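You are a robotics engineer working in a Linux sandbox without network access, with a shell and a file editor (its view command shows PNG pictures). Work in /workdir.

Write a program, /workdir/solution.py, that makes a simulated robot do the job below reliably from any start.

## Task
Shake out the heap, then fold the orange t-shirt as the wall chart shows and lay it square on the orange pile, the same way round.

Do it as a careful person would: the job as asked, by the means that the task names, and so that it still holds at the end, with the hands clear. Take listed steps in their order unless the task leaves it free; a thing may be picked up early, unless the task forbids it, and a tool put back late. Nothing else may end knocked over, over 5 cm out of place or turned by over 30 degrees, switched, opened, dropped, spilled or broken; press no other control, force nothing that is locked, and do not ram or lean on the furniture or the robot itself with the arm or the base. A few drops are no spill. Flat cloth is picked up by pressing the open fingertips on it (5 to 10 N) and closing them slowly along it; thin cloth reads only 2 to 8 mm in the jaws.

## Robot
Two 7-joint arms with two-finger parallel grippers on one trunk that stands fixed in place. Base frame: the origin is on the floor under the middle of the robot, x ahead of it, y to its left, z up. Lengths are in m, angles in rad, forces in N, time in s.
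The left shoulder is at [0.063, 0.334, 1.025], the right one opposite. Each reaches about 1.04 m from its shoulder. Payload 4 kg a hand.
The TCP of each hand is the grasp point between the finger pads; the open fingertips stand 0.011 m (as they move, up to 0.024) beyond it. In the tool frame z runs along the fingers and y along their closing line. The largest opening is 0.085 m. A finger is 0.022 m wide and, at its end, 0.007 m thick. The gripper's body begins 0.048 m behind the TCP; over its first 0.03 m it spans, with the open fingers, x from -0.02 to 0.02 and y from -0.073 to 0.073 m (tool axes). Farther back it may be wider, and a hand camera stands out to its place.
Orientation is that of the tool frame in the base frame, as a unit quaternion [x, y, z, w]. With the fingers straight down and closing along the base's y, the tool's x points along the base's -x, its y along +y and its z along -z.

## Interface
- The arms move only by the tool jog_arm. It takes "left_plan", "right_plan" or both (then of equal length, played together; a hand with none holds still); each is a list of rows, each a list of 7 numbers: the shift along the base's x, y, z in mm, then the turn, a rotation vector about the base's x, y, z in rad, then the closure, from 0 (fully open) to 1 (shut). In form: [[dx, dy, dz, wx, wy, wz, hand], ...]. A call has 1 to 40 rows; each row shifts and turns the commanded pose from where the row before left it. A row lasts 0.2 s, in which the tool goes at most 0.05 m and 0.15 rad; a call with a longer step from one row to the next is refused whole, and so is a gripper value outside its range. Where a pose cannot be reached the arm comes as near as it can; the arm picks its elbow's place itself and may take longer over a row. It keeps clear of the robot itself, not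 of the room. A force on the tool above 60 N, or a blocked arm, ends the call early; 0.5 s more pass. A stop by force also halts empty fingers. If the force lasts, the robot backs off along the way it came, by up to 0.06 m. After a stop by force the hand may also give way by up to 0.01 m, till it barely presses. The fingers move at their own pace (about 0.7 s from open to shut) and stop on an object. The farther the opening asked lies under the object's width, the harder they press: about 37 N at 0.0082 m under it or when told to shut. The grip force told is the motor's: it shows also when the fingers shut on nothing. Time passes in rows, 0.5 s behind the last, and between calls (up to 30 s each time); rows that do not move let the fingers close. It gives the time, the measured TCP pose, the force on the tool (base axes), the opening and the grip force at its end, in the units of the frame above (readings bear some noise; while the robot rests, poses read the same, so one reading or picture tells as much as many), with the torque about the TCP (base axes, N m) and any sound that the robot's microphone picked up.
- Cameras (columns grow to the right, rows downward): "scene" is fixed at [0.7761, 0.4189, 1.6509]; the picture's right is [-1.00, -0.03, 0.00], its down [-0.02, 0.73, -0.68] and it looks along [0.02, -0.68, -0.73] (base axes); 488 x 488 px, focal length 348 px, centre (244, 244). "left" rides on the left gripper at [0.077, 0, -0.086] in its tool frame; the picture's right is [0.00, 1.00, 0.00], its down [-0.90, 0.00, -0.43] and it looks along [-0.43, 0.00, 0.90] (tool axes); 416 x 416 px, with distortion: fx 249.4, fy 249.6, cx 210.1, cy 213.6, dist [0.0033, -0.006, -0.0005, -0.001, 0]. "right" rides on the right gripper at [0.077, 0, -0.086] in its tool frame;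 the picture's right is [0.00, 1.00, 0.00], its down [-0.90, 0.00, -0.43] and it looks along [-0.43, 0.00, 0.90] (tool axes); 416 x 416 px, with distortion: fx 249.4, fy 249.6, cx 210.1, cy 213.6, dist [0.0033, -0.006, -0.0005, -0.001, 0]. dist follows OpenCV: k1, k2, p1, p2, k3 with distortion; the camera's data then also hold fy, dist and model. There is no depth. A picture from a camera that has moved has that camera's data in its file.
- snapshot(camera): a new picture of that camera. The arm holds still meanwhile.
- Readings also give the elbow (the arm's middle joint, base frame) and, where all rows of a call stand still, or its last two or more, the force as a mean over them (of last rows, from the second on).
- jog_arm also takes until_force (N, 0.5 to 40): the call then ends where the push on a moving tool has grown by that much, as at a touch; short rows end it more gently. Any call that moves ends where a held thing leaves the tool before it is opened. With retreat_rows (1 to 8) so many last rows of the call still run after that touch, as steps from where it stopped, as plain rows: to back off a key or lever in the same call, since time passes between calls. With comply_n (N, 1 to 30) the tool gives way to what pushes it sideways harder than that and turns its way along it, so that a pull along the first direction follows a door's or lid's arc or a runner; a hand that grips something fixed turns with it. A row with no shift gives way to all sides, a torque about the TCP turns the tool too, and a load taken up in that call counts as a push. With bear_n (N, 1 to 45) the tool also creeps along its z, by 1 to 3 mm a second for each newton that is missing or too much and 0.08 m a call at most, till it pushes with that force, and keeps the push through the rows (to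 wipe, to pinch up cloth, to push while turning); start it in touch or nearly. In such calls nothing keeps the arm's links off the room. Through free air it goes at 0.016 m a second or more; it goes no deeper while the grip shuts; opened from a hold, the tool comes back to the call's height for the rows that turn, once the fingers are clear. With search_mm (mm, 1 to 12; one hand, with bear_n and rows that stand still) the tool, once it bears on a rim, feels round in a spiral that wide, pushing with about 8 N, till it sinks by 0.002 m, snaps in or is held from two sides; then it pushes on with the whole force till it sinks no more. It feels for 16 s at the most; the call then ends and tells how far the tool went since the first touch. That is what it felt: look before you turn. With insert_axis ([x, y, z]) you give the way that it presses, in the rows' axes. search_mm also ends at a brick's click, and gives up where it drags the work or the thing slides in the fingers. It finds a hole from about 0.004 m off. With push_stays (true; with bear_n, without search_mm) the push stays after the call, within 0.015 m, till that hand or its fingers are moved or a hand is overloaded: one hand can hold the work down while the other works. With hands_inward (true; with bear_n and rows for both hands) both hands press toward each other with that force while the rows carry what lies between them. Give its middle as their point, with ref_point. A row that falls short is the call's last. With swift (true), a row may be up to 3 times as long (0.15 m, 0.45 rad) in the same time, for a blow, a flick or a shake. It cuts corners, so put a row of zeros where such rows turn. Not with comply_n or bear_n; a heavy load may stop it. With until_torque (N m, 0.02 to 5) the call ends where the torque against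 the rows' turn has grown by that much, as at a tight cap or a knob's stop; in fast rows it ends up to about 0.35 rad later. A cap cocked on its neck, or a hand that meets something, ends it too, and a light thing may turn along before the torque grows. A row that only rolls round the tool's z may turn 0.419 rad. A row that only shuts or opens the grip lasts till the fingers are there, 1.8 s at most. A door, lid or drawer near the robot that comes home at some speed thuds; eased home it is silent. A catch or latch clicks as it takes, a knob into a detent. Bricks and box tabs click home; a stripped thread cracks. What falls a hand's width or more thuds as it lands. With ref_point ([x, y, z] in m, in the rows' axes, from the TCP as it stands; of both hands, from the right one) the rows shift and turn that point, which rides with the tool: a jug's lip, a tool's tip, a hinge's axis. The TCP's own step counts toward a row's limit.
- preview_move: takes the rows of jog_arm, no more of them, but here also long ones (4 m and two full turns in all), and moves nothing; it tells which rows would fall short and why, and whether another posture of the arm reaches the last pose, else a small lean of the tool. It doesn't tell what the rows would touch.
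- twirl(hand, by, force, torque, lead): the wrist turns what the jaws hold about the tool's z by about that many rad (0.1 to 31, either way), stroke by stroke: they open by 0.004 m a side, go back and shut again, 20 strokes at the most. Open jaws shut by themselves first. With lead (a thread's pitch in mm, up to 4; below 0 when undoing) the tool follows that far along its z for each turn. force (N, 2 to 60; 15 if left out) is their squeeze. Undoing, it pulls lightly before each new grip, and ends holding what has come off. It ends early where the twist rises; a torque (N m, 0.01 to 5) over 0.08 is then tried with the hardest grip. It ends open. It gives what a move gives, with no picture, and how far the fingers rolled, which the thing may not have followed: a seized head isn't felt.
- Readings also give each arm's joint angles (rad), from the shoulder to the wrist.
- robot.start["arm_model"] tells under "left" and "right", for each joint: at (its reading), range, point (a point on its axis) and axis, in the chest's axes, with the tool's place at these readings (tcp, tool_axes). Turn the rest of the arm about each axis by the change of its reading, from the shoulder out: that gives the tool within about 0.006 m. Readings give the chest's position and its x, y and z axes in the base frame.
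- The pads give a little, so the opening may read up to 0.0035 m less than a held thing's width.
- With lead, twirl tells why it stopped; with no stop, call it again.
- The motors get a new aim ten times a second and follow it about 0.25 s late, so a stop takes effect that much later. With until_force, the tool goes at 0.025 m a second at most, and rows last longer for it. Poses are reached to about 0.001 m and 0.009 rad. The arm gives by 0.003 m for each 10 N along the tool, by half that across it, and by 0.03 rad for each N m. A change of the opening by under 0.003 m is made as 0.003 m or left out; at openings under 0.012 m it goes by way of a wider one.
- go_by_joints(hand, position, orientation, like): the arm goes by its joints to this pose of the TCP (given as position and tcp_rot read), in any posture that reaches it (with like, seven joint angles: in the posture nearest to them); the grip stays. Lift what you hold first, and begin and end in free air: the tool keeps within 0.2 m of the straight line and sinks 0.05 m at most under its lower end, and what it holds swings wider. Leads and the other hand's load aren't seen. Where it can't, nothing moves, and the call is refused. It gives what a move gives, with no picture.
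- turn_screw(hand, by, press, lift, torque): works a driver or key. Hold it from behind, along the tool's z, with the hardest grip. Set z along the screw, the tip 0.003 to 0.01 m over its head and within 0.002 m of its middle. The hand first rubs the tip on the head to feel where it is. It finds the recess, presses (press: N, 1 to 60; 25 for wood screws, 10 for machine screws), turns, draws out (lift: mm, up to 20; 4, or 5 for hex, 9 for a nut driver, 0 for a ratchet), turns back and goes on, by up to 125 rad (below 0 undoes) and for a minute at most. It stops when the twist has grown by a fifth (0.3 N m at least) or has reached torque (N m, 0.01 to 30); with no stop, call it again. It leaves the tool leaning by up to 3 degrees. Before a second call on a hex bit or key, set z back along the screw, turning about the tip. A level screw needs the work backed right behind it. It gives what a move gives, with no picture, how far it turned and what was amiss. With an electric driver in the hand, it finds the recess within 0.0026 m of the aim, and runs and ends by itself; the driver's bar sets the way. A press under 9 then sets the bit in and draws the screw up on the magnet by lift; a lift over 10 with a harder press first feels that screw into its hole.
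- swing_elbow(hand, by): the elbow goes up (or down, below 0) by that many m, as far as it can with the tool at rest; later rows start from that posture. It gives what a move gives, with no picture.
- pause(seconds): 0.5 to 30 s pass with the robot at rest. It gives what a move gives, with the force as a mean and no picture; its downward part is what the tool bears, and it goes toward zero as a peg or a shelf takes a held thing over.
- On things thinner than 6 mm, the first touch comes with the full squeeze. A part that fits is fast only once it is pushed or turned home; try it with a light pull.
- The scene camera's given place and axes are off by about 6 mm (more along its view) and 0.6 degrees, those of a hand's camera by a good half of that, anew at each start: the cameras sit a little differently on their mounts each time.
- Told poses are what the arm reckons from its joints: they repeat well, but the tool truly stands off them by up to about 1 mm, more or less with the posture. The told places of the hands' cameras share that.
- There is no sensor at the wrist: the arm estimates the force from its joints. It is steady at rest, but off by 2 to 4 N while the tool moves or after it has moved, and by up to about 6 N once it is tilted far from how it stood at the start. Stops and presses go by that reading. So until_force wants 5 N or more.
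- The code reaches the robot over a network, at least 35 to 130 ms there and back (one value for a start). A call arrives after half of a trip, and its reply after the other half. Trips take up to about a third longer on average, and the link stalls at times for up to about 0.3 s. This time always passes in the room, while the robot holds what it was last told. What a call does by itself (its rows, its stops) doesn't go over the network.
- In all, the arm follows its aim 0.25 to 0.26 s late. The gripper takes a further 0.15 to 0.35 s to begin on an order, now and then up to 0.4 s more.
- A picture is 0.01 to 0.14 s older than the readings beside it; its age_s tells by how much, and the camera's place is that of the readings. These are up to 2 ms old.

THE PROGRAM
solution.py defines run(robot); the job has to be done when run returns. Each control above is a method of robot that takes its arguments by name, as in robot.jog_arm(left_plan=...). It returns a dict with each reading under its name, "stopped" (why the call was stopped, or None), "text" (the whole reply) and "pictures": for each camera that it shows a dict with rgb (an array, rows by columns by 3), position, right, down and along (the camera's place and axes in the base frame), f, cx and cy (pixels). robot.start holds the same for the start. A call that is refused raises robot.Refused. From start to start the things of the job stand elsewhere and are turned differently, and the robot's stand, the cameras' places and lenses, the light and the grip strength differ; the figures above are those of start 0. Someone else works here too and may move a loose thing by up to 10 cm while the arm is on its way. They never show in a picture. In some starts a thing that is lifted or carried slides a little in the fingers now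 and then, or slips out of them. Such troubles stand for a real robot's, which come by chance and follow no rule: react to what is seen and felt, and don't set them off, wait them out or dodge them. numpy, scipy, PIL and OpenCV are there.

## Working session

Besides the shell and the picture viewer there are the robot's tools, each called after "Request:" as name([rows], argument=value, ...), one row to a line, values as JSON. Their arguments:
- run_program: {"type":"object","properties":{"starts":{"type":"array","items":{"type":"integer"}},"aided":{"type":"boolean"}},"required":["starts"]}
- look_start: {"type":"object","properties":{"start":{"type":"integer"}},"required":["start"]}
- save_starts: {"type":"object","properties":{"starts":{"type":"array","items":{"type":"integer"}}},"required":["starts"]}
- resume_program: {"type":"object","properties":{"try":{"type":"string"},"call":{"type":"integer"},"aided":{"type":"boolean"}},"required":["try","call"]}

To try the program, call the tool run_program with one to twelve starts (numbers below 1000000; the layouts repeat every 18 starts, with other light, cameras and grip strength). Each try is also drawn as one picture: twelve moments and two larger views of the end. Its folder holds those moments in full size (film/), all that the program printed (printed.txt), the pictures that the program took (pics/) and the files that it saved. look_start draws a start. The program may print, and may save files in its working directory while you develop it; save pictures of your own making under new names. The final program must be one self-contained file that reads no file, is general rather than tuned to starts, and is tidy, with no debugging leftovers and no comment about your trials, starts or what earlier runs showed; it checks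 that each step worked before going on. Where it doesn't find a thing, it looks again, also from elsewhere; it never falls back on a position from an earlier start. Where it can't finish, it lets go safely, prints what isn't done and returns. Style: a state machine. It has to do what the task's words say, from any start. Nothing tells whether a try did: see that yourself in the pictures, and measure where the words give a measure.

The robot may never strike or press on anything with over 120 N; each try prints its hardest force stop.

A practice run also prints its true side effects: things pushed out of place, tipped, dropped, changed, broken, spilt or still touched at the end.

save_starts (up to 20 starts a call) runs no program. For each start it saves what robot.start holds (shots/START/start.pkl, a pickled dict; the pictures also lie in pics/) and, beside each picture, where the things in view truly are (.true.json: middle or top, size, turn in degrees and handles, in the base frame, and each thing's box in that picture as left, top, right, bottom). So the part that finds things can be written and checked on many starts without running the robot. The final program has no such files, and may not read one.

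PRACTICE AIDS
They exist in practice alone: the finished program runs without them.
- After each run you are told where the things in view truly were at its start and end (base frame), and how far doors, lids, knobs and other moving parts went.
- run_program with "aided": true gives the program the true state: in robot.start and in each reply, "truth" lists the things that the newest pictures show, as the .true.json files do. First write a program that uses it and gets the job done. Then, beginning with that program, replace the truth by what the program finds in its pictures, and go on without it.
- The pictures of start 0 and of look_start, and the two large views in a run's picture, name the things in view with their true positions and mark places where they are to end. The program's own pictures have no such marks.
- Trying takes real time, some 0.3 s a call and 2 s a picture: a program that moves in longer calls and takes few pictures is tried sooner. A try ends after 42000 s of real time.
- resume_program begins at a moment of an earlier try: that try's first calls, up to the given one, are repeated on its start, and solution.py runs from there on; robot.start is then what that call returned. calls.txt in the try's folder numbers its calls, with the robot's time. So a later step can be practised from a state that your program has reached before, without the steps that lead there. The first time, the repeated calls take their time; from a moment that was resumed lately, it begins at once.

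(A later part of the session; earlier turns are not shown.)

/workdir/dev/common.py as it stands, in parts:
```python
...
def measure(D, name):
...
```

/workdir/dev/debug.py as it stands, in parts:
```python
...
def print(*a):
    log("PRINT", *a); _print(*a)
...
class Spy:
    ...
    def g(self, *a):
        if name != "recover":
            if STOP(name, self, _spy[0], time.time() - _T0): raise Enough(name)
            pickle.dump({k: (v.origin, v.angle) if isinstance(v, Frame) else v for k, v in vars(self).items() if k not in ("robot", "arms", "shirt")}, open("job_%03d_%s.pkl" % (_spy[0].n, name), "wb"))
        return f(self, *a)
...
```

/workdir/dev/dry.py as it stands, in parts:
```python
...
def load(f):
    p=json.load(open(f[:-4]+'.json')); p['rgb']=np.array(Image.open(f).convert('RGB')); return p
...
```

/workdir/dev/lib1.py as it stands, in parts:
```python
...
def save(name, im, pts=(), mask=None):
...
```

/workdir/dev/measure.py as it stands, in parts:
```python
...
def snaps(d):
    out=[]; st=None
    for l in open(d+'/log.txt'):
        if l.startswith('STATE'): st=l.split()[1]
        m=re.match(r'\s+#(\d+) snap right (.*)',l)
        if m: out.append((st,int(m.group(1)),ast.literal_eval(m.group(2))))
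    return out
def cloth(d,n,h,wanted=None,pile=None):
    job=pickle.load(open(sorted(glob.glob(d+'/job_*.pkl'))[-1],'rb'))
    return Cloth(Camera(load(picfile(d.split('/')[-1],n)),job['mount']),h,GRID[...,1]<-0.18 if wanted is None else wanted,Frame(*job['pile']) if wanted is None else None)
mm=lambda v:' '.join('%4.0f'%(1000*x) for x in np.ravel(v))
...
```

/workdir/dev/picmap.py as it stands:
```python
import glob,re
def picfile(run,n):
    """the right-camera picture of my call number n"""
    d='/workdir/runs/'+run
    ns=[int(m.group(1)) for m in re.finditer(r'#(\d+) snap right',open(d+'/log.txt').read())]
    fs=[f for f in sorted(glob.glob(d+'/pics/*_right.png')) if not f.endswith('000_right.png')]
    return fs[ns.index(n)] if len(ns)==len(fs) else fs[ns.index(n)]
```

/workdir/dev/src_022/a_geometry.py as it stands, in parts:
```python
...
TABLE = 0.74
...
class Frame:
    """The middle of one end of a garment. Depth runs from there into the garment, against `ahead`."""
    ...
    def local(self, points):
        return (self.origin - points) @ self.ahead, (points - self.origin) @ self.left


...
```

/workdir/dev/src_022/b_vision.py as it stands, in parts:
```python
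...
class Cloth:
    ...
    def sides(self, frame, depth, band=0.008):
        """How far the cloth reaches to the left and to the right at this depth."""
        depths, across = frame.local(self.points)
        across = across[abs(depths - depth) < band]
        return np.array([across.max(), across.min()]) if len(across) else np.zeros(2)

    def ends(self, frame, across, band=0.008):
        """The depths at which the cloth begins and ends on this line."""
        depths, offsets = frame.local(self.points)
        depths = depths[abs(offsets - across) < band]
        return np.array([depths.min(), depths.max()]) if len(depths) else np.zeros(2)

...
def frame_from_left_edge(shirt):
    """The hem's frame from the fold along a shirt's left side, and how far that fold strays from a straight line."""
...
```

View /workdir/m.png

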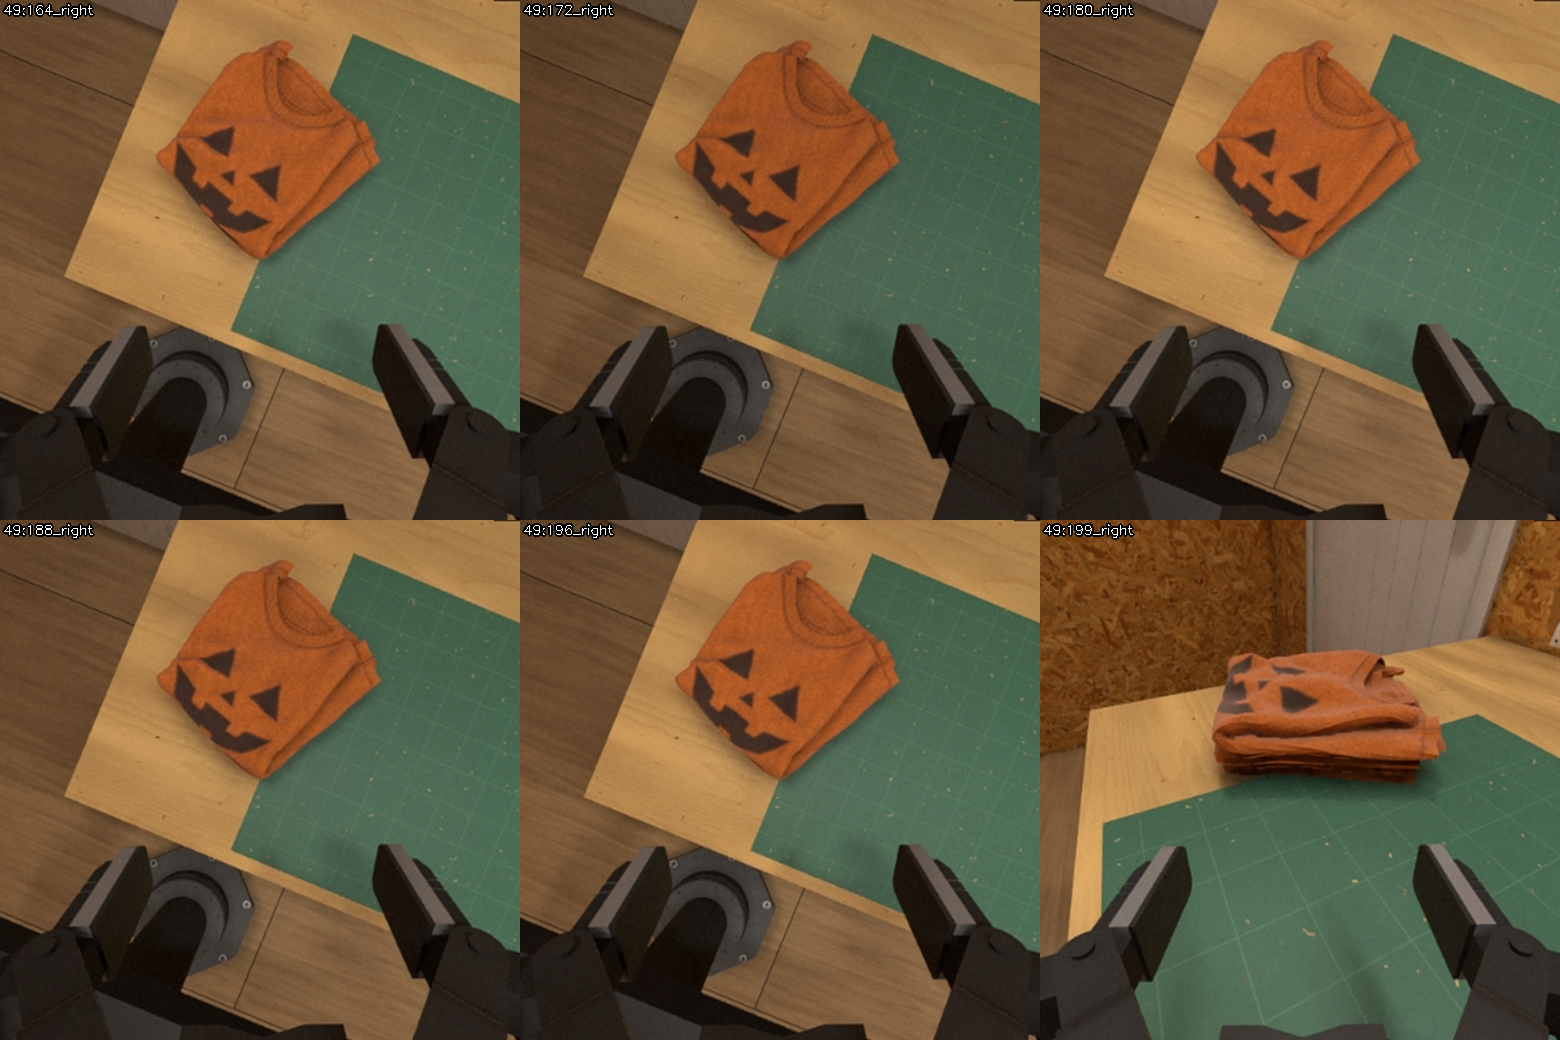

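```bash
cd /workdir; cat > dev/measure2.py <<'EOF'
exec(open('/workdir/dev/measure.py').read().split("if __name__")[0])
ims=[]
for d in sorted(glob.glob('/workdir/runs/%s_*'%sys.argv[1])):
    S=snaps(d); k=[i for i,s in enumerate(S) if s[0]=='fold_left']
    if not k: continue
    S=S[k[-1]:]; g=lambda n:[s for s in S if s[0]==n]
    if not g('inspect'): continue
    c=cloth(d,g('fold_hem')[0][1],TABLE+.008); h,_=frame_from_left_edge(c)
    D=np.linspace(.03,.33,9); sd=np.array([c.sides(h,x) for x in D]); ax=np.polyfit(D,sd.mean(1),1)
    hemline=[c.ends(h,a,.004)[0] for a in (.06,0,-.06)]
    p=cloth(d,g('turn_over')[-1][1],TABLE+.015); e=np.array([p.ends(h,a,.004)[0] for a in np.linspace(.07,-.07,8)])
    skew=np.degrees(np.polyfit(np.linspace(.07,-.07,8),e,1)[0])
    t=g('turn_over')[-1][2]; T=np.array(t['own_corners'][:2])[:,:2]
    pile=Frame(*pickle.load(open(sorted(glob.glob(d+'/job_*.pkl'))[-1],'rb'))['pile']); f=g('inspect')[0][2]; F=np.array(f['own_corners'][:2]+[f['neck']])
    print(d[-2:],'axis %+.1f hem%s | fold%s skew %+.1f | c depth%s across%s | end depth%s across%s z%s top %s'%(np.degrees(ax[0]),mm(hemline),mm(e[[0,4,7]]),skew,mm(h.local(T)[0]),mm(h.local(T)[1]),mm(pile.local(F[:,:2])[0]),mm(pile.local(F[:,:2])[1]),mm(F[:2,2]-.782),mm([f['top_z']-.782])))
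EOF
python3 dev/measure2.py 022; for s in 42 46 49; do grep -E "fold_hem \|" runs/022_start$s/log.txt | sed -E 's/ q\[[^]]*\]//g' | cut -c1-170; done
```

```text
42 axis +0.9 hem  -3   -1    4 | fold 217  215  218 skew -0.2 | c depth 341  343 across  54  -34 | end depth   7   -3   11 across 112  -40  -23 z -23    7 top   32
43 axis +0.5 hem  -1    3   -1 | fold 223  221  223 skew -0.2 | c depth 391  348 across  35  -46 | end depth  12   -2   14 across 101  -53   -8 z  -6    8 top   34
44 axis +1.0 hem  -2    2    5 | fold 222  219  219 skew +1.7 | c depth 352  414 across  39  -58 | end depth   4    6   15 across 108  -69   18 z -18   12 top   39
45 axis +0.4 hem  -2    1   -5 | fold 224  217  219 skew +1.9 | c depth 359  413 across  44  -58 | end depth   8   -1   13 across 112  -37    2 z -33   11 top   34
46 axis +0.5 hem  -1    2   -2 | fold 226  229  224 skew +2.1 | c depth 341  355 across  50  -42 | end depth  -8   -7   22 across  94  -86    1 z   4   -3 top   35
47 axis +0.1 hem  -3   -0    2 | fold 227  223  222 skew +2.3 | c depth 338  356 across  47  -42 | end depth  -1   -0   21 across 103  -59   12 z   1    9 top   36
49 axis -0.1 hem -11    1   -6 | fold 233  233  231 skew +2.4 | c depth 350  354 across  58  -53 | end depth  -5    1   33 across 102  -58   11 z   4   12 top   41
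50 axis +0.3 hem  -1   -0    1 | fold 229  226  229 skew -0.1 | c depth 350  352 across  57  -25 | end depth   5   -1   23 across 110  -59  -10 z -11   12 top   35
51 axis -0.4 hem   0    0   -2 | fold 223  222  222 skew +0.2 | c depth 352  346 across  44  -32 | end depth   3    1   17 across 106  -34   -7 z  -1   12 top   34
52 axis +0.7 hem  -1    1   -0 | fold 224  220  222 skew +0.8 | c depth 398  414 across  67  -58 | end depth  -4   -3   13 across  96  -69  -14 z  -1   14 top   34
53 axis -0.2 hem  -6    1    2 | fold 221  219  220 skew +0.6 | c depth 357  360 across  37  -40 | end depth   8    6   21 across 110  -49   10 z  -1   10 top   39
  #124 [2659/360] pinch<fold_hem | l [0.751, -0.232, 0.769] F[-4, -2, 7] w3.6 | r [0.755, -0.372, 0.769] F[-4, 4, 7] w3.6
  #125 [2732/365] carry<fold_hem | l [0.414, -0.206, 0.791] F[-1, -3, 1] w3.6 | r [0.407, -0.377, 0.793] F[-1, 5, -4] w3.6
  #126 [2769/368] let_go<fold_hem | l [0.375, -0.185, 0.898] F[-2, 0, 0] w25.6 | r [0.369, -0.397, 0.902] F[-1, 0, -2] w25.6
  #138 [2736/399] pinch<fold_hem | l [0.758, -0.247, 0.769] F[-1, -3, 7] w4.0 | r [0.754, -0.384, 0.77] F[-1, 2, 8] w4.7
  #139 [2811/404] carry<fold_hem | l [0.421, -0.206, 0.79] F[0, -4, 1] w4.0 | r [0.408, -0.371, 0.793] F[1, 2, 0] w4.3
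  #140 [2858/408] let_go<fold_hem | l [0.384, -0.184, 0.897] F[1, 0, 1] w25.9 | r [0.367, -0.388, 0.903] F[0, 0, 1] w25.6
  #94 [1504/269] pinch<fold_hem | l [0.762, -0.252, 0.77] F[0, -1, 6] w4.5 | r [0.753, -0.394, 0.769] F[0, 1, 6] w4.0
  #95 [1610/274] carry<fold_hem | l [0.429, -0.201, 0.792] F[1, -3, 1] w4.5 | r [0.41, -0.368, 0.796] F[2, 0, 4] w3.5
  #96 [1665/276] let_go<fold_hem | l [0.392, -0.178, 0.9] F[1, 1, -1] w26.4 | r [0.37, -0.383, 0.907] F[2, -2, 1] w25.6
```

```bash
cd /workdir && cat > dev/pk.py <<'EOF'
exec(open('/workdir/dev/measure.py').read().split("if __name__")[0])
ims=[]
for d in sorted(glob.glob('/workdir/runs/%s_*'%sys.argv[1])):
    S=[s for s in snaps(d) if s[0]=='turn_over']
    if not S: continue
    im=np.array(Image.open(picfile(d.split('/')[-1],S[-1][1])).convert('RGB'))[120:300,115:300]
    im=cv2.resize(im,None,fx=2.1,fy=2.1,interpolation=cv2.INTER_CUBIC); im=np.clip(im*(170/np.percentile(im[...,0],80)),0,255).astype(np.uint8)
    cv2.putText(im,d.split('start')[1],(3,16),0,.6,(255,255,255),2); ims.append(im)
while len(ims)%4: ims.append(ims[0]*0)
Image.fromarray(np.vstack([np.hstack(ims[i:i+4]) for i in range(0,len(ims),4)])).save('/workdir/m.png')
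EOF
python3 dev/pk.py 022
```

```text
(no output)
```

View /workdir/m.png

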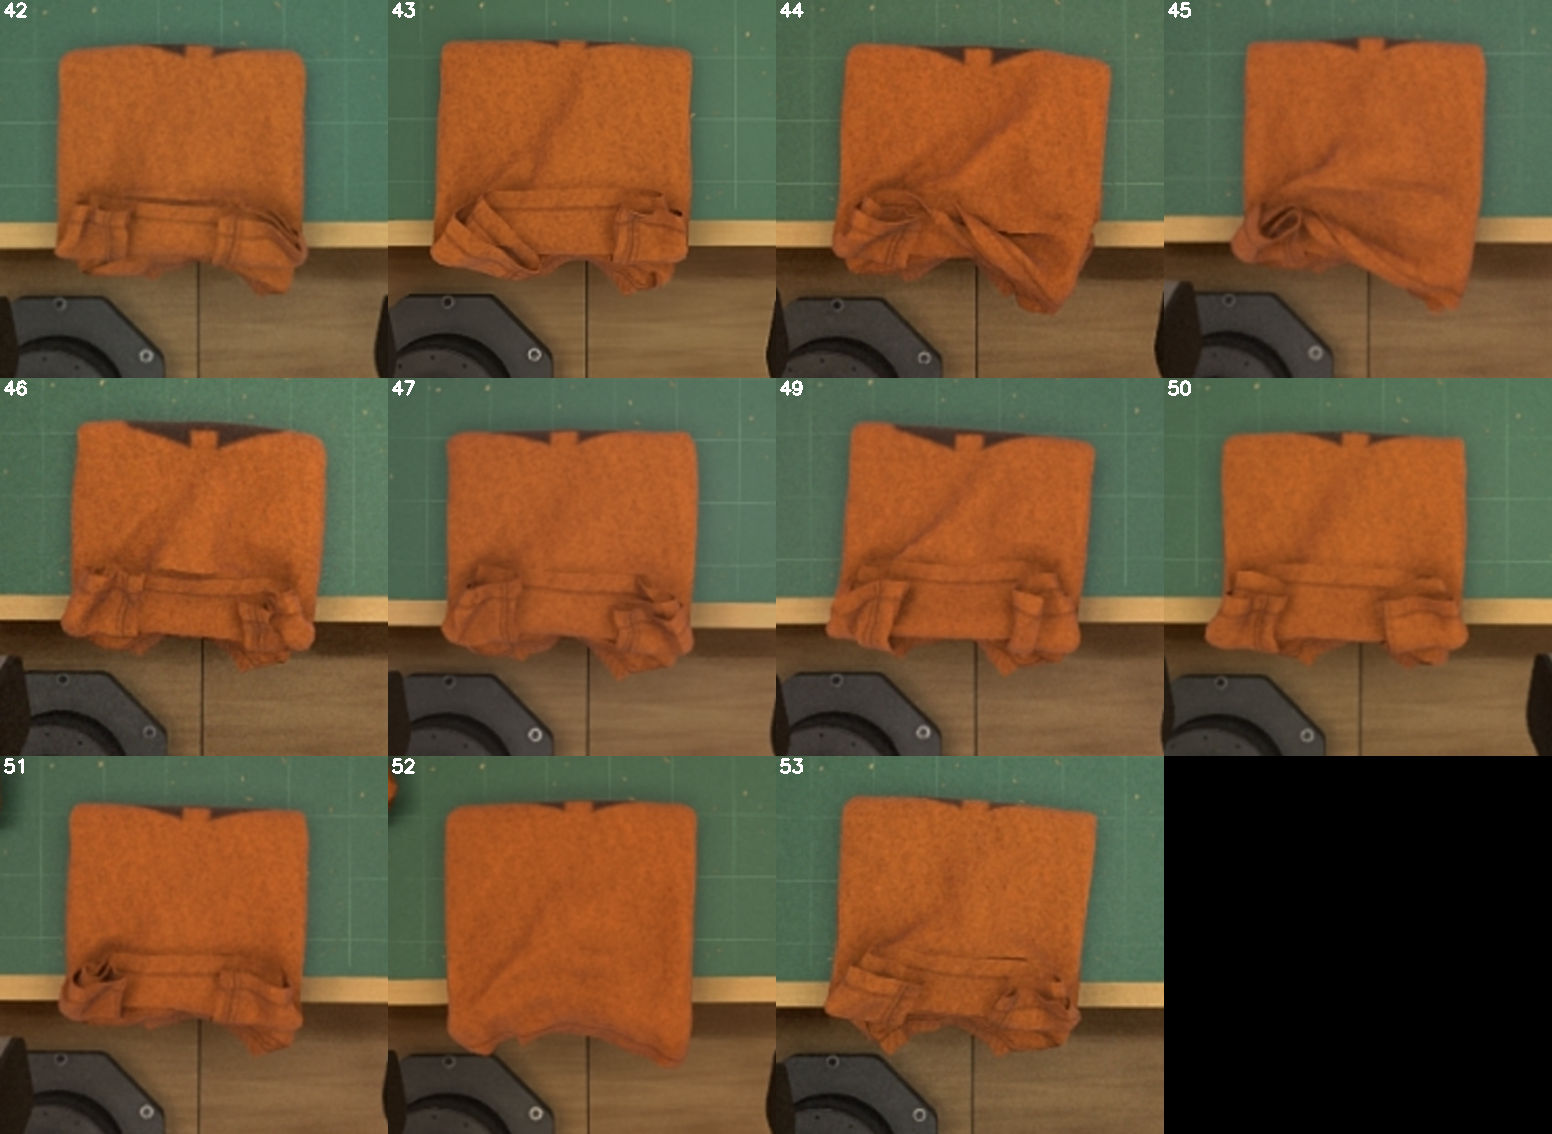

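```bash
cd /workdir && wc -l src/* && cat src/a_geometry.py src/b_vision.py
```

```text
  142 src/a_geometry.py
  214 src/b_vision.py
  169 src/c_arms.py
  362 src/d_job.py
  887 total
"""Shakes out the orange t-shirt, folds it as the wall chart shows and lays it on the orange pile.

The chart: spread it face down, sides and sleeves in, hem up to the collar, turn it over onto the pile.
Lengths are in m and angles in rad, in the robot's base frame.
"""
import itertools

import cv2
import numpy as np
from scipy.optimize import least_squares
from scipy.spatial.transform import Rotation as Rot

HANDS = ("left", "right")
SIDE = {"left": 1, "right": -1}

# The workplace.
TABLE = 0.74
TABLE_EDGE = 0.39
PILE_TOP = 0.782
SPREAD_AT = np.array([0.780, -0.388])       # the middle of the hem of a shirt spread out for folding

# The shirt, flat and folded.
HEM_WIDTH, SHIRT_LENGTH = 0.305, 0.44
SLEEVE_DEPTH = 0.315                        # from the hem to where a sleeve is taken
FOLDED_WIDTH, FOLDED_LENGTH = 0.184, 0.225

# The robot.
SHOULDER = {hand: np.array([0.063, 0.334 * SIDE[hand], 1.025]) for hand in HANDS}
UPPER_ARM, FOREARM, WRIST = 0.4208, 0.3143, 0.3095
FULL_OPENING = 0.0852
CAMERA_ON_HAND, CAMERA_TILT = np.array([0.077, 0, -0.086]), 0.445
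FINGERS_DOWN = Rot.from_rotvec([np.pi, 0, 0])


# ---------------------------------------------------------------- geometry

def unit(vector):
    return np.asarray(vector, float) / (np.linalg.norm(vector) + 1e-12)


def heading(angle):
    return np.array([np.cos(angle), np.sin(angle)])


def angle_of(vector):
    return float(np.arctan2(vector[1], vector[0]))


def wrap(angle):
    return (angle + np.pi) % (2 * np.pi) - np.pi


def distance(a, b):
    return float(np.linalg.norm(np.asarray(a) - b))


def radial(hand, point):
    """The heading from a hand's shoulder to a point."""
    return angle_of(np.asarray(point)[:2] - SHOULDER[hand][:2])


class Frame:
    """The middle of one end of a garment. Depth runs from there into the garment, against `ahead`."""

    def __init__(self, origin, angle):
        self.origin, self.angle = np.asarray(origin, float), float(wrap(angle))
        self.ahead, self.left = heading(angle), heading(angle + np.pi / 2)

    def at(self, depth, across=0.0):
        return self.origin - self.ahead * depth + self.left * across

    def local(self, points):
        return (self.origin - points) @ self.ahead, (points - self.origin) @ self.left


class Pose:
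    """A hand's pose. The camera side faces `azimuth`; pitch leans the fingers that way, roll to the left of it."""

    def __init__(self, values):
        self.values = np.array(values, float)
        self.position = self.values[:3]
        self.azimuth, self.roll, self.pitch, self.opening = self.values[3:]
        self.rotation = Rot.from_euler("ZXY", [self.azimuth, self.roll, -self.pitch]) * FINGERS_DOWN
        self.fingers = self.rotation.apply([0, 0, 1])

    @classmethod
    def measured(cls, position, quaternion, near_azimuth, opening):
        azimuth, roll, pitch = (Rot.from_quat(quaternion) * FINGERS_DOWN.inv()).as_euler("ZXY")
        return cls([*position, near_azimuth + wrap(azimuth - near_azimuth), roll, -pitch, opening])

    @classmethod
    def reaching(cls, hand, tip, azimuth, roll=0.0, pitch=0.0, opening=0.0, toward=None, least=0.0):
        """Fingertips at `tip`, leaning as little further toward a heading (or outward) as the reach needs."""
        toward = (radial(hand, tip) if toward is None else toward) - azimuth
        for more in np.arange(least, 1.3, 0.02):
            pose = cls([*tip, azimuth, roll + more * np.sin(toward), pitch + more * np.cos(toward), opening])
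            pose = pose.shifted(-pose.fingers * tip_length(opening))
            if np.linalg.norm(pose.wrist(hand)) < 0.712:
                break
        return pose

    @classmethod
    def looking(cls, point, height, azimuth=0.0):
        """The hand's camera looks straight down, with the point in the part that the fingers leave clear."""
        pose = cls([*(point - heading(azimuth) * height / 3), TABLE + height, azimuth, 0, CAMERA_TILT, FULL_OPENING])
        return pose.shifted(-pose.rotation.apply(CAMERA_ON_HAND))

    def shifted(self, flat=(0, 0), up=0.0, opening=None):
        values = self.values.copy()
        values[:len(flat)] += flat
        values[2] += up
        values[6] = self.opening if opening is None else opening
        return Pose(values)

    def tip(self):
        return self.position + self.fingers * tip_length(self.opening)

    def wrist(self, hand):
        return self.position - WRIST * self.fingers - SHOULDER[hand]

    def posture(self, hand):
        """Joint angles, with the elbow straight up, that about reach this pose."""
        wrist = self.wrist(hand)
        span = np.clip(np.linalg.norm(wrist), 0.15, UPPER_ARM + FOREARM - 0.002)
        swing = angle_of(wrist)
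        lift = np.arctan2(np.hypot(wrist[0], wrist[1]), wrist[2])
        lift -= np.arccos((UPPER_ARM ** 2 + span ** 2 - FOREARM ** 2) / (2 * UPPER_ARM * span))
        bend = np.pi - np.arccos((UPPER_ARM ** 2 + FOREARM ** 2 - span ** 2) / (2 * UPPER_ARM * FOREARM))
        rest = Rot.from_euler("ZY", [swing, lift + bend]).inv() * self.rotation * Rot.from_rotvec([0, 0, np.pi])
        m = rest.as_matrix()
        twist, nod, spin = np.arctan2(m[1, 2], m[0, 2]), np.arccos(np.clip(m[2, 2], -1, 1)), np.arctan2(m[2, 1], -m[2, 0])
        if abs(twist) > 2.0:
            twist, nod, spin = wrap(twist + np.pi), -nod, wrap(spin + np.pi)
        side = SIDE[hand]
        return [float(v) for v in (-side * swing, lift, 0, bend, side * twist, nod, side * spin)]


def tip_length(opening):
    """How far the fingertips stand beyond the TCP; they swing forward as they shut."""
    sine = opening / 0.1146 - 0.087
    return 0.011 + 0.05715 * (np.sqrt(1 - sine ** 2) - 0.754)


# ---------------------------------------------------------------- seeing

CELL = 0.002
GRID = np.stack(np.meshgrid(1.0 - CELL * np.arange(350), 0.24 - CELL * np.arange(570), indexing="ij"), -1)


def cells_of(points):
    """Column and row in the map of the table."""
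    return ((GRID[0, 0] - np.asarray(points)) / CELL)[..., ::-1]


def points_of(cells):
    return GRID[0, 0] - CELL * np.asarray(cells, float)[..., ::-1]


def morph(mask, operation, size):
    return cv2.morphologyEx(mask.astype(np.uint8), operation, np.ones((size, size), np.uint8)) > 0


class Camera:
    """A picture with its camera's place, put right by the error of the mount (shift and turn, camera axes)."""

    def __init__(self, picture, error=np.zeros(6)):
        self.picture = picture
        axes = np.array([picture["right"], picture["down"], picture["along"]], float).T
        self.position = picture["position"] + axes @ error[:3]
        self.axes = axes @ Rot.from_rotvec(error[3:]).as_matrix()

    def rays(self, points, height):
        return (np.concatenate([points, np.full(points.shape[:-1] + (1,), height)], -1) - self.position) @ self.axes

    def points(self, rays, height):
        rays = rays @ self.axes.T
        return self.position[:2] + rays[:, :2] * (height - self.position[2]) / rays[:, 2:]

    def top_view(self, height):
        """The picture as a map of the level plane at this height."""
        picture, rays = self.picture, self.rays(GRID, height)
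        x, y = (np.clip(rays[..., k] / np.maximum(rays[..., 2], 1e-3), -1.5, 1.5) for k in (0, 1))
        k1, k2, p1, p2, k3 = picture.get("dist", np.zeros(5))
        r2 = x * x + y * y
        scale = 1 + r2 * (k1 + r2 * (k2 + r2 * k3))
        column = picture["f"] * (x * scale + 2 * p1 * x * y + p2 * (r2 + 2 * x * x)) + picture["cx"]
        row = picture.get("fy", picture["f"]) * (y * scale + p1 * (r2 + 2 * y * y) + 2 * p2 * x * y) + picture["cy"]
        return cv2.remap(np.asarray(picture["rgb"]), np.float32(column - 0.5), np.float32(row - 0.5), cv2.INTER_LINEAR)


def colours(image):
    """The smoothed map, its redness measured from the green mat, and where the mat shows."""
    smooth = cv2.GaussianBlur(image.astype(np.float32), (0, 0), 0.8) + 1
    redness = np.log(smooth[..., 0] / smooth[..., 1])
    green = (redness < -0.1) & (smooth[..., 1] > 0.85 * smooth[..., 2]) & (smooth[..., 1] > 30)
    redness -= np.median(redness[green]) if green.sum() > 200 else -0.4
    return smooth, redness, green & (abs(redness) < 0.2)


def mat_pattern(camera):
    """The fine pattern on the mat, blank wherever something else shows."""
    smooth, _, mat = colours(camera.top_view(TABLE))
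    grey = np.log(smooth.sum(-1))
    mat = morph(morph(mat, cv2.MORPH_CLOSE, 7), cv2.MORPH_ERODE, 15)
    return np.float32(np.clip(grey - cv2.GaussianBlur(grey, (0, 0), 3), -0.1, 0.1) * mat), mat


def matching_cells(first, second, half=20, search=10):
    """Pairs of cells at which two maps show the same patch of the mat."""
    (pattern, mat), (other, other_mat) = first, second
    pairs, margin = [], half + search
    for row, column in itertools.product(*(range(margin, size - margin, half) for size in mat.shape)):
        patch = np.s_[row - half:row + half + 1, column - half:column + half + 1]
        if (mat[patch] & other_mat[patch]).mean() < 0.85:
            continue
        around = other[row - margin:row + margin + 1, column - margin:column + margin + 1]
        score = cv2.matchTemplate(around, pattern[patch], cv2.TM_CCOEFF_NORMED)
        score = cv2.resize(score, None, fx=5, fy=5, interpolation=cv2.INTER_CUBIC)
        _, best, _, place = cv2.minMaxLoc(score)
        if best > 0.4:
            pairs.append([(column, row), np.add((column, row), (np.array(place) - 2) / 5 - search)])
    return np.array(pairs)


def mount_error(pictures):
    """The error of a hand camera's mount, from how the mat's pattern shifts between its views."""
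    views, matches = [(Camera(picture), mat_pattern(Camera(picture))) for picture in pictures], []
    for (first, pattern), (second, other) in itertools.combinations(views, 2):
        cells = matching_cells(pattern, other)
        if len(cells) >= 8:
            matches.append([(camera.picture, camera.rays(points_of(cells[:, k]), TABLE))
                            for k, camera in enumerate((first, second))])
    likely = np.array([0.003] * 3 + [0.005] * 3)

    def misfit(error):
        seen = [[Camera(picture, error * likely).points(rays, TABLE) for picture, rays in match] for match in matches]
        return np.concatenate([error] + [(a - b).ravel() / 0.002 for a, b in seen])

    return least_squares(misfit, np.zeros(6), loss="soft_l1").x * likely


class Cloth:
    """The orange cloth that a camera sees: the patch with most of its area in the wanted part of the table."""

    def __init__(self, camera, height, wanted, pile=None):
        self.image = camera.top_view(height)
        smooth, redness, _ = colours(self.image)
        orange = (redness > 0.8) & (smooth[..., 0] > 45) & (GRID[..., 0] > TABLE_EDGE + 0.012) & (GRID[..., 1] > -0.82)
        if pile is not None:
            orange &= ~shadow_of(pile, camera, height)
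        orange = morph(morph(orange, cv2.MORPH_OPEN, 3), cv2.MORPH_CLOSE, 7)
        count, labels = cv2.connectedComponents(np.uint8(orange))
        votes = np.bincount(labels[orange], np.where(wanted, 1.0, 0.01)[orange], count)
        outlines, _ = cv2.findContours(np.uint8(orange & (labels == votes.argmax())), cv2.RETR_EXTERNAL, cv2.CHAIN_APPROX_NONE)
        self.mask = cv2.drawContours(np.zeros(orange.shape, np.uint8), outlines, -1, 1, cv2.FILLED) > 0
        self.points = GRID[self.mask]
        self.area = len(self.points) * CELL ** 2
        bright = np.percentile(smooth[..., 0][self.mask], 75) if self.area else 0
        dark = self.mask & (smooth[..., 0] < 0.55 * bright) & (redness > 0.3) & (redness < 0.95)
        self.print = GRID[morph(dark & morph(self.mask, cv2.MORPH_ERODE, 7), cv2.MORPH_OPEN, 3)]
        self.print_area = len(self.print) * CELL ** 2

    def sides(self, frame, depth, band=0.008):
        """How far the cloth reaches to the left and to the right at this depth."""
        depths, across = frame.local(self.points)
        across = across[abs(depths - depth) < band]
        return np.array([across.max(), across.min()]) if len(across) else np.zeros(2)

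    def ends(self, frame, across, band=0.008):
        """The depths at which the cloth begins and ends on this line."""
        depths, offsets = frame.local(self.points)
        depths = depths[abs(offsets - across) < band]
        return np.array([depths.min(), depths.max()]) if len(depths) else np.zeros(2)

    def inside(self, point, inset):
        """A place this far within the cloth from its edge nearest to the point."""
        edge = self.points[np.argmin(np.linalg.norm(self.points - point, axis=1))]
        near = self.points[np.linalg.norm(self.points - edge, axis=1) < 0.05]
        return edge + unit(near.mean(0) - edge) * inset

    def tip(self, direction, inset=0.016):
        return self.inside(self.points[np.argmax(self.points @ direction)], inset)

    def square_end(self, width, angles, depth=0.11):
        """The best straight end of about this width between two square corners: its frame, width and quality."""
        small = cv2.resize(np.float32(self.mask), None, fx=0.5, fy=0.5, interpolation=cv2.INTER_AREA)
        steps = 2 * CELL * np.arange(-35, 36)
        places = 2 * CELL * np.arange(-110, 111)
        best = (-np.inf, None)
        for angle in angles:
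            frame = Frame(self.points.mean(0), angle)
            cells = np.float32(cells_of(frame.at(places[:, None, None], places[None, :, None])) / 2 - 0.25)
            turned = cv2.remap(small, cells[..., 0], cells[..., 1], cv2.INTER_LINEAR)
            down, across = steps[:, None], abs(2 * CELL * np.arange(-50, 51))[None, :] - width / 2
            body = (down > 0.004) & (down < depth) & (across < -0.01)
            beyond = (down < -0.004) & (down > -0.03) & (across < 0.03)
            beside = (down > 0) & (down < depth) & (across > 0.012) & (across < 0.035)
            rim = body & ((down < 0.03) | (across > -0.035))
            kernel = body / body.sum() / 2 + rim / rim.sum() / 2 - beyond / beyond.sum() - beside / beside.sum()
            score = cv2.filter2D(turned, -1, np.float32(kernel), borderType=cv2.BORDER_CONSTANT)
            row, column = np.unravel_index(score.argmax(), score.shape)
            if score.max() > best[0]:
                best = (float(score.max()), Frame(frame.at(places[row], places[column]), angle))
        quality, frame = best
        offsets = np.linspace(-0.36, 0.36, 9) * width
        slope, start = np.polyfit(offsets, [self.ends(frame, a, 0.004)[0] for a in offsets], 1)
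        if abs(slope) < 0.2 and abs(start) < 0.03:
            frame = Frame(frame.at(start), frame.angle + np.arctan(slope))
        left, right = np.median([self.sides(frame, d, 0.004) for d in np.linspace(0.03, depth, 7)], 0)
        return Frame(frame.at(0, (left + right) / 2), frame.angle), left - right, quality


def shadow_of(pile, camera, height):
    """The part of a map at this height that the pile hides."""
    corners = np.array([pile.at(depth, across) for depth in (-0.02, FOLDED_LENGTH + 0.012) for across in (-0.107, 0.107)])
    seen = np.vstack([camera.points(camera.rays(corners, z), height) for z in (TABLE, PILE_TOP)])
    hull = cv2.convexHull(np.int32(np.round(cells_of(seen))))
    return cv2.fillConvexPoly(np.zeros(GRID.shape[:2], np.uint8), hull, 1) > 0


def shows_front(shirt, hem):
    """Whether the print on the chest shows, rather than its top on a shoulder part that has flopped over."""
    return np.count_nonzero(hem.local(shirt.print)[0] < 0.235) * CELL ** 2 > 0.0003


def sleeve_edge(shirt, hem, hand):
    """Where a spread shirt's sleeve reaches furthest out on this side: the depth, and the reach from the middle."""
    depths = SLEEVE_DEPTH + np.array([0, -0.01, 0.01, -0.02, 0.02])
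    reaches = np.array([min(abs(shirt.sides(hem, depth + d, 0.003)[HANDS.index(hand)]) for d in (-0.005, 0.005)) for depth in depths])
    best = np.argmax(reaches - 0.4 * abs(depths - SLEEVE_DEPTH))
    return depths[best], reaches[best]


def frame_from_left_edge(shirt):
    """The hem's frame from the fold along a shirt's left side, and how far that fold strays from a straight line."""
    if shirt.area < 0.03:
        return Frame(SPREAD_AT, 0), np.inf
    square = Frame((shirt.points[:, 0].max(), shirt.points[:, 1].mean()), 0)
    depths = np.linspace(0.04, square.origin[0] - TABLE_EDGE - 0.03, 12)
    edge = np.array([shirt.sides(square, depth, 0.004)[0] for depth in depths])
    line = np.polyfit(depths, edge, 1)
    frame = Frame(square.at(0, line[1] - FOLDED_WIDTH / 2), -np.arctan(line[0]))
    hem_depth = np.median([shirt.ends(frame, across)[0] for across in (-0.06, -0.03, 0, 0.03, 0.06)])
    return Frame(frame.at(hem_depth), frame.angle), abs(edge - np.polyval(line, depths)).max()


def folded_outline(cloth):
    """A folded shirt seen from above: the frame of its collar end, its length and its width; None if it is no such thing."""
    if not 0.03 < cloth.area < 0.06 or cloth.print_area < 0.001:
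        return None
    middle, size, degrees = cv2.minAreaRect(np.float32(cloth.points))
    to_collar = middle - cloth.print.mean(0)
    angle = max(np.radians(degrees + 90 * np.arange(4)), key=lambda a: heading(a) @ to_collar)
    depths, across = Frame(middle, angle).local(cloth.points)
    return Frame(middle + heading(angle) * FOLDED_LENGTH / 2, angle), np.ptp(depths), np.ptp(across)
```

```bash
cd /workdir && cat src/c_arms.py
```

```text
# ---------------------------------------------------------------- moving

class Upset(Exception):
    """A move did not go as planned: the cloth was missed or lost, or a hand met something."""


class Grip:
    """Where and how the jaws pinch up cloth.

    With `outward`, one finger stays on `place` while the other sweeps the cloth's edge in from that side.
    """

    def __init__(self, place, azimuth, pitch=0.0, opening=0.047, outward=(0, 0), tilt=0.08):
        self.place, self.azimuth, self.pitch, self.opening = np.asarray(place), azimuth, pitch, opening
        self.outward = np.asarray(outward, float)
        self.roll = -tilt * self.outward @ heading(azimuth + np.pi / 2)

    def pose(self, hand, height):
        """The open fingertips just over the cloth, level across the jaws however far the hand has to lean."""
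        toward = self.azimuth + (np.pi if np.cos(radial(hand, self.place) - self.azimuth) < 0 else 0)
        tip = [*(self.place + self.outward * self.opening / 2), height]
        pose = Pose.reaching(hand, tip, self.azimuth, self.roll, self.pitch, self.opening, toward)
        forward = 0.0055 * np.cos(pose.pitch) * np.clip(pose.pitch / 0.3, -1, 1)
        return pose.shifted(heading(self.azimuth) * forward, 0.011 * np.sin(abs(pose.pitch)))


class Arms:
    """Both arms, with the poses they were last told."""

    def __init__(self, robot):
        self.robot, self.reading, self.pose = robot, robot.start, {}
        for hand in HANDS:
            position = self.reading[hand + "_position"]
            azimuth = radial(hand, position) - SIDE[hand] * self.reading[hand + "_joint angles"][6]
            self.pose[hand] = Pose.measured(position, self.reading[hand + "_tcp_rot"], azimuth, self.width(hand))

    def width(self, hand):
        return self.reading[hand + "_grip_width"]

    def holds(self, hand):
        return self.pose[hand].opening == 0 and self.width(hand) > 0.0008

    def check_hold(self, hands):
        for hand in hands:
            if not self.holds(hand):
                raise Upset(f"the {hand} hand does not hold the shirt")

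    def take_measured(self, hands):
        for hand in hands:
            told = self.pose[hand]
            self.pose[hand] = Pose.measured(self.reading[hand + "_position"], self.reading[hand + "_tcp_rot"],
                                            told.azimuth, told.opening)

    def play(self, paths, **options):
        """Sends each hand through its poses, one a row."""
        for first in range(0, max(map(len, paths.values())), 40):
            plans = {}
            for hand, path in paths.items():
                rows = plans[hand + "_plan"] = []
                for pose in path[first:first + 40]:
                    shift = 1000 * (pose.position - self.pose[hand].position)
                    turn = (pose.rotation * self.pose[hand].rotation.inv()).as_rotvec()
                    rows.append([float(v) for v in (*shift, *turn, np.clip(1 - pose.opening / FULL_OPENING, 0, 1))])
                    self.pose[hand] = pose
            try:
                self.reading = self.robot.jog_arm(**plans, **options)
            except self.robot.Refused as refusal:
                self.take_measured(paths)
                raise Upset(str(refusal))
            stopped = self.reading["stopped"]
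            if stopped or "bear_n" in options or "out of reach" in self.reading["text"]:
                self.take_measured(paths)
            if stopped and "until_force" in options:
                return
            if stopped:
                raise Upset(str(stopped))

    def move(self, ways, step=0.048, **options):
        """Takes the hands through their waypoints, reaching each together."""
        paths = {hand: [self.pose[hand]] for hand in ways}
        for goals in zip(*ways.values()):
            legs = {hand: (paths[hand][-1].values, goal.values - paths[hand][-1].values) for hand, goal in zip(ways, goals)}
            rows = max(int(np.ceil(max(np.linalg.norm(change[:3]) / step, abs(change[3:6]).sum() / 0.145, 1)))
                       for _, change in legs.values())
            for hand, (start, change) in legs.items():
                paths[hand] += [Pose(start + change * row / rows) for row in range(1, rows + 1)]
        self.play({hand: path[1:] for hand, path in paths.items()}, **options)

    def travel(self, hand, pose):
        """Takes an empty hand through free air, into a posture that leaves its joints room."""
        if np.allclose(pose.values[:6], self.pose[hand].values[:6], atol=0.002):
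            return
        try:
            self.reading = self.robot.go_by_joints(hand=hand, position=pose.position.tolist(),
                                                   orientation=pose.rotation.as_quat().tolist(), like=pose.posture(hand))
        except self.robot.Refused:
            return self.move({hand: [pose.shifted(opening=self.pose[hand].opening)]})
        self.pose[hand] = pose.shifted(opening=self.pose[hand].opening)
        if self.reading["stopped"]:
            self.take_measured([hand])
            raise Upset(str(self.reading["stopped"]))

    def come_down(self, poses):
        """Brings the hands from above to these poses."""
        for hand, pose in sorted(poses.items(), reverse=True):
            self.travel(hand, pose.shifted(up=0.11))
        self.move({hand: [pose.shifted(up=0.11)] * 2 + [pose.shifted(up=0.04), pose] for hand, pose in poses.items()})

    def pinch(self, grips, height=TABLE + 0.009):
        """Presses the open fingertips on the cloth and shuts them slowly along it."""
        self.come_down({hand: grip.pose(hand, height) for hand, grip in grips.items()})
        shares = [0, 0, 0, 0, 0.2, 0.4, 0.6, 0.8, 1]
        self.play({hand: [self.pose[hand].shifted(-grip.outward * grip.opening / 2 * s, opening=grip.opening * (1 - s))
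                          for s in shares] for hand, grip in grips.items()}, bear_n=7, insert_axis=[0, 0, -1])
        self.check_hold(grips)

    def carry(self, ways, step=0.048, **options):
        self.move(ways, step, **options)
        self.check_hold(ways)

    def shake(self, hands, strokes):
        self.play({hand: [self.pose[hand].shifted(stroke) for stroke in strokes] for hand in hands}, swift=True)
        self.check_hold(hands)

    def let_go(self, hands, away=(0, 0), opening=0.018):
        """Opens the jaws a little and rises clear of the cloth without dragging it."""
        ways = {}
        for hand in hands:
            pose = self.pose[hand].shifted(opening=opening)
            rise = abs(pose.rotation.apply([0, 1, 0])[2]) * opening / 2
            ways[hand] = [pose, pose.shifted(up=rise / 2), pose.shifted(up=rise), pose.shifted(up=rise),
                          pose.shifted(away, rise + 0.015), pose.shifted(away).shifted(-0.04 * pose.fingers, 0.08)]
        self.move(ways)

    def brush_off(self):
        """Opens both hands and moves them apart just over the mat, so that the corners they held lie flat."""
        ways = {}
        for hand in HANDS:
            pose = self.pose[hand].shifted(opening=0.03)
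            apart = SIDE[hand] * heading(pose.azimuth + np.pi / 2)
            ways[hand] = [pose] * 4 + [pose.shifted(0.015 * apart), pose.shifted(0.03 * apart, 0.002),
                                       pose.shifted(0.035 * apart, 0.03), pose.shifted(-0.04 * pose.fingers, 0.08)]
        self.move(ways)

    def slide(self, starts, goals):
        """Presses on the cloth at two places and slides it along the mat as a whole."""
        poses = {}
        for hand, start in starts.items():
            azimuth = radial(hand, start) if hand == "left" else 0.0
            pitch = Grip(goals[hand], azimuth).pose(hand, TABLE).pitch
            poses[hand] = Grip(start, azimuth, pitch, 0.03).pose(hand, TABLE + 0.012)
        self.come_down(poses)
        rows = int(np.ceil(max(distance(starts[hand], goals[hand]) for hand in starts) / 0.012))
        shares = [0] * 7 + list(np.linspace(0, 1, rows + 1)[1:])
        self.play({hand: [self.pose[hand].shifted((goals[hand] - start) * s) for s in shares] for hand, start in starts.items()},
                  bear_n=8, insert_axis=[0, 0, -1])
        self.move({hand: [self.pose[hand].shifted(up=0.02), self.pose[hand].shifted(-0.04 * self.pose[hand].fingers, 0.08)]
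                   for hand in starts})

    def arc(self, hand, start, travel, rise, end_height, end_roll=0.0, pitches=(0.0, 0.0), points=8):
        """Waypoints that carry a pinched edge from `start` over a fold line and down again."""
        way = []
        for s in np.linspace(0, 1, points + 1)[1:]:
            height = TABLE + 0.008 + (end_height - 0.008) * s + rise * np.sin(np.pi * s)
            tip = [*(start + travel * (1 - np.cos(np.pi * s)) / 2), height]
            way.append(Pose.reaching(hand, tip, self.pose[hand].azimuth, end_roll * s, np.interp(s, (0, 1), pitches)))
        return way
```

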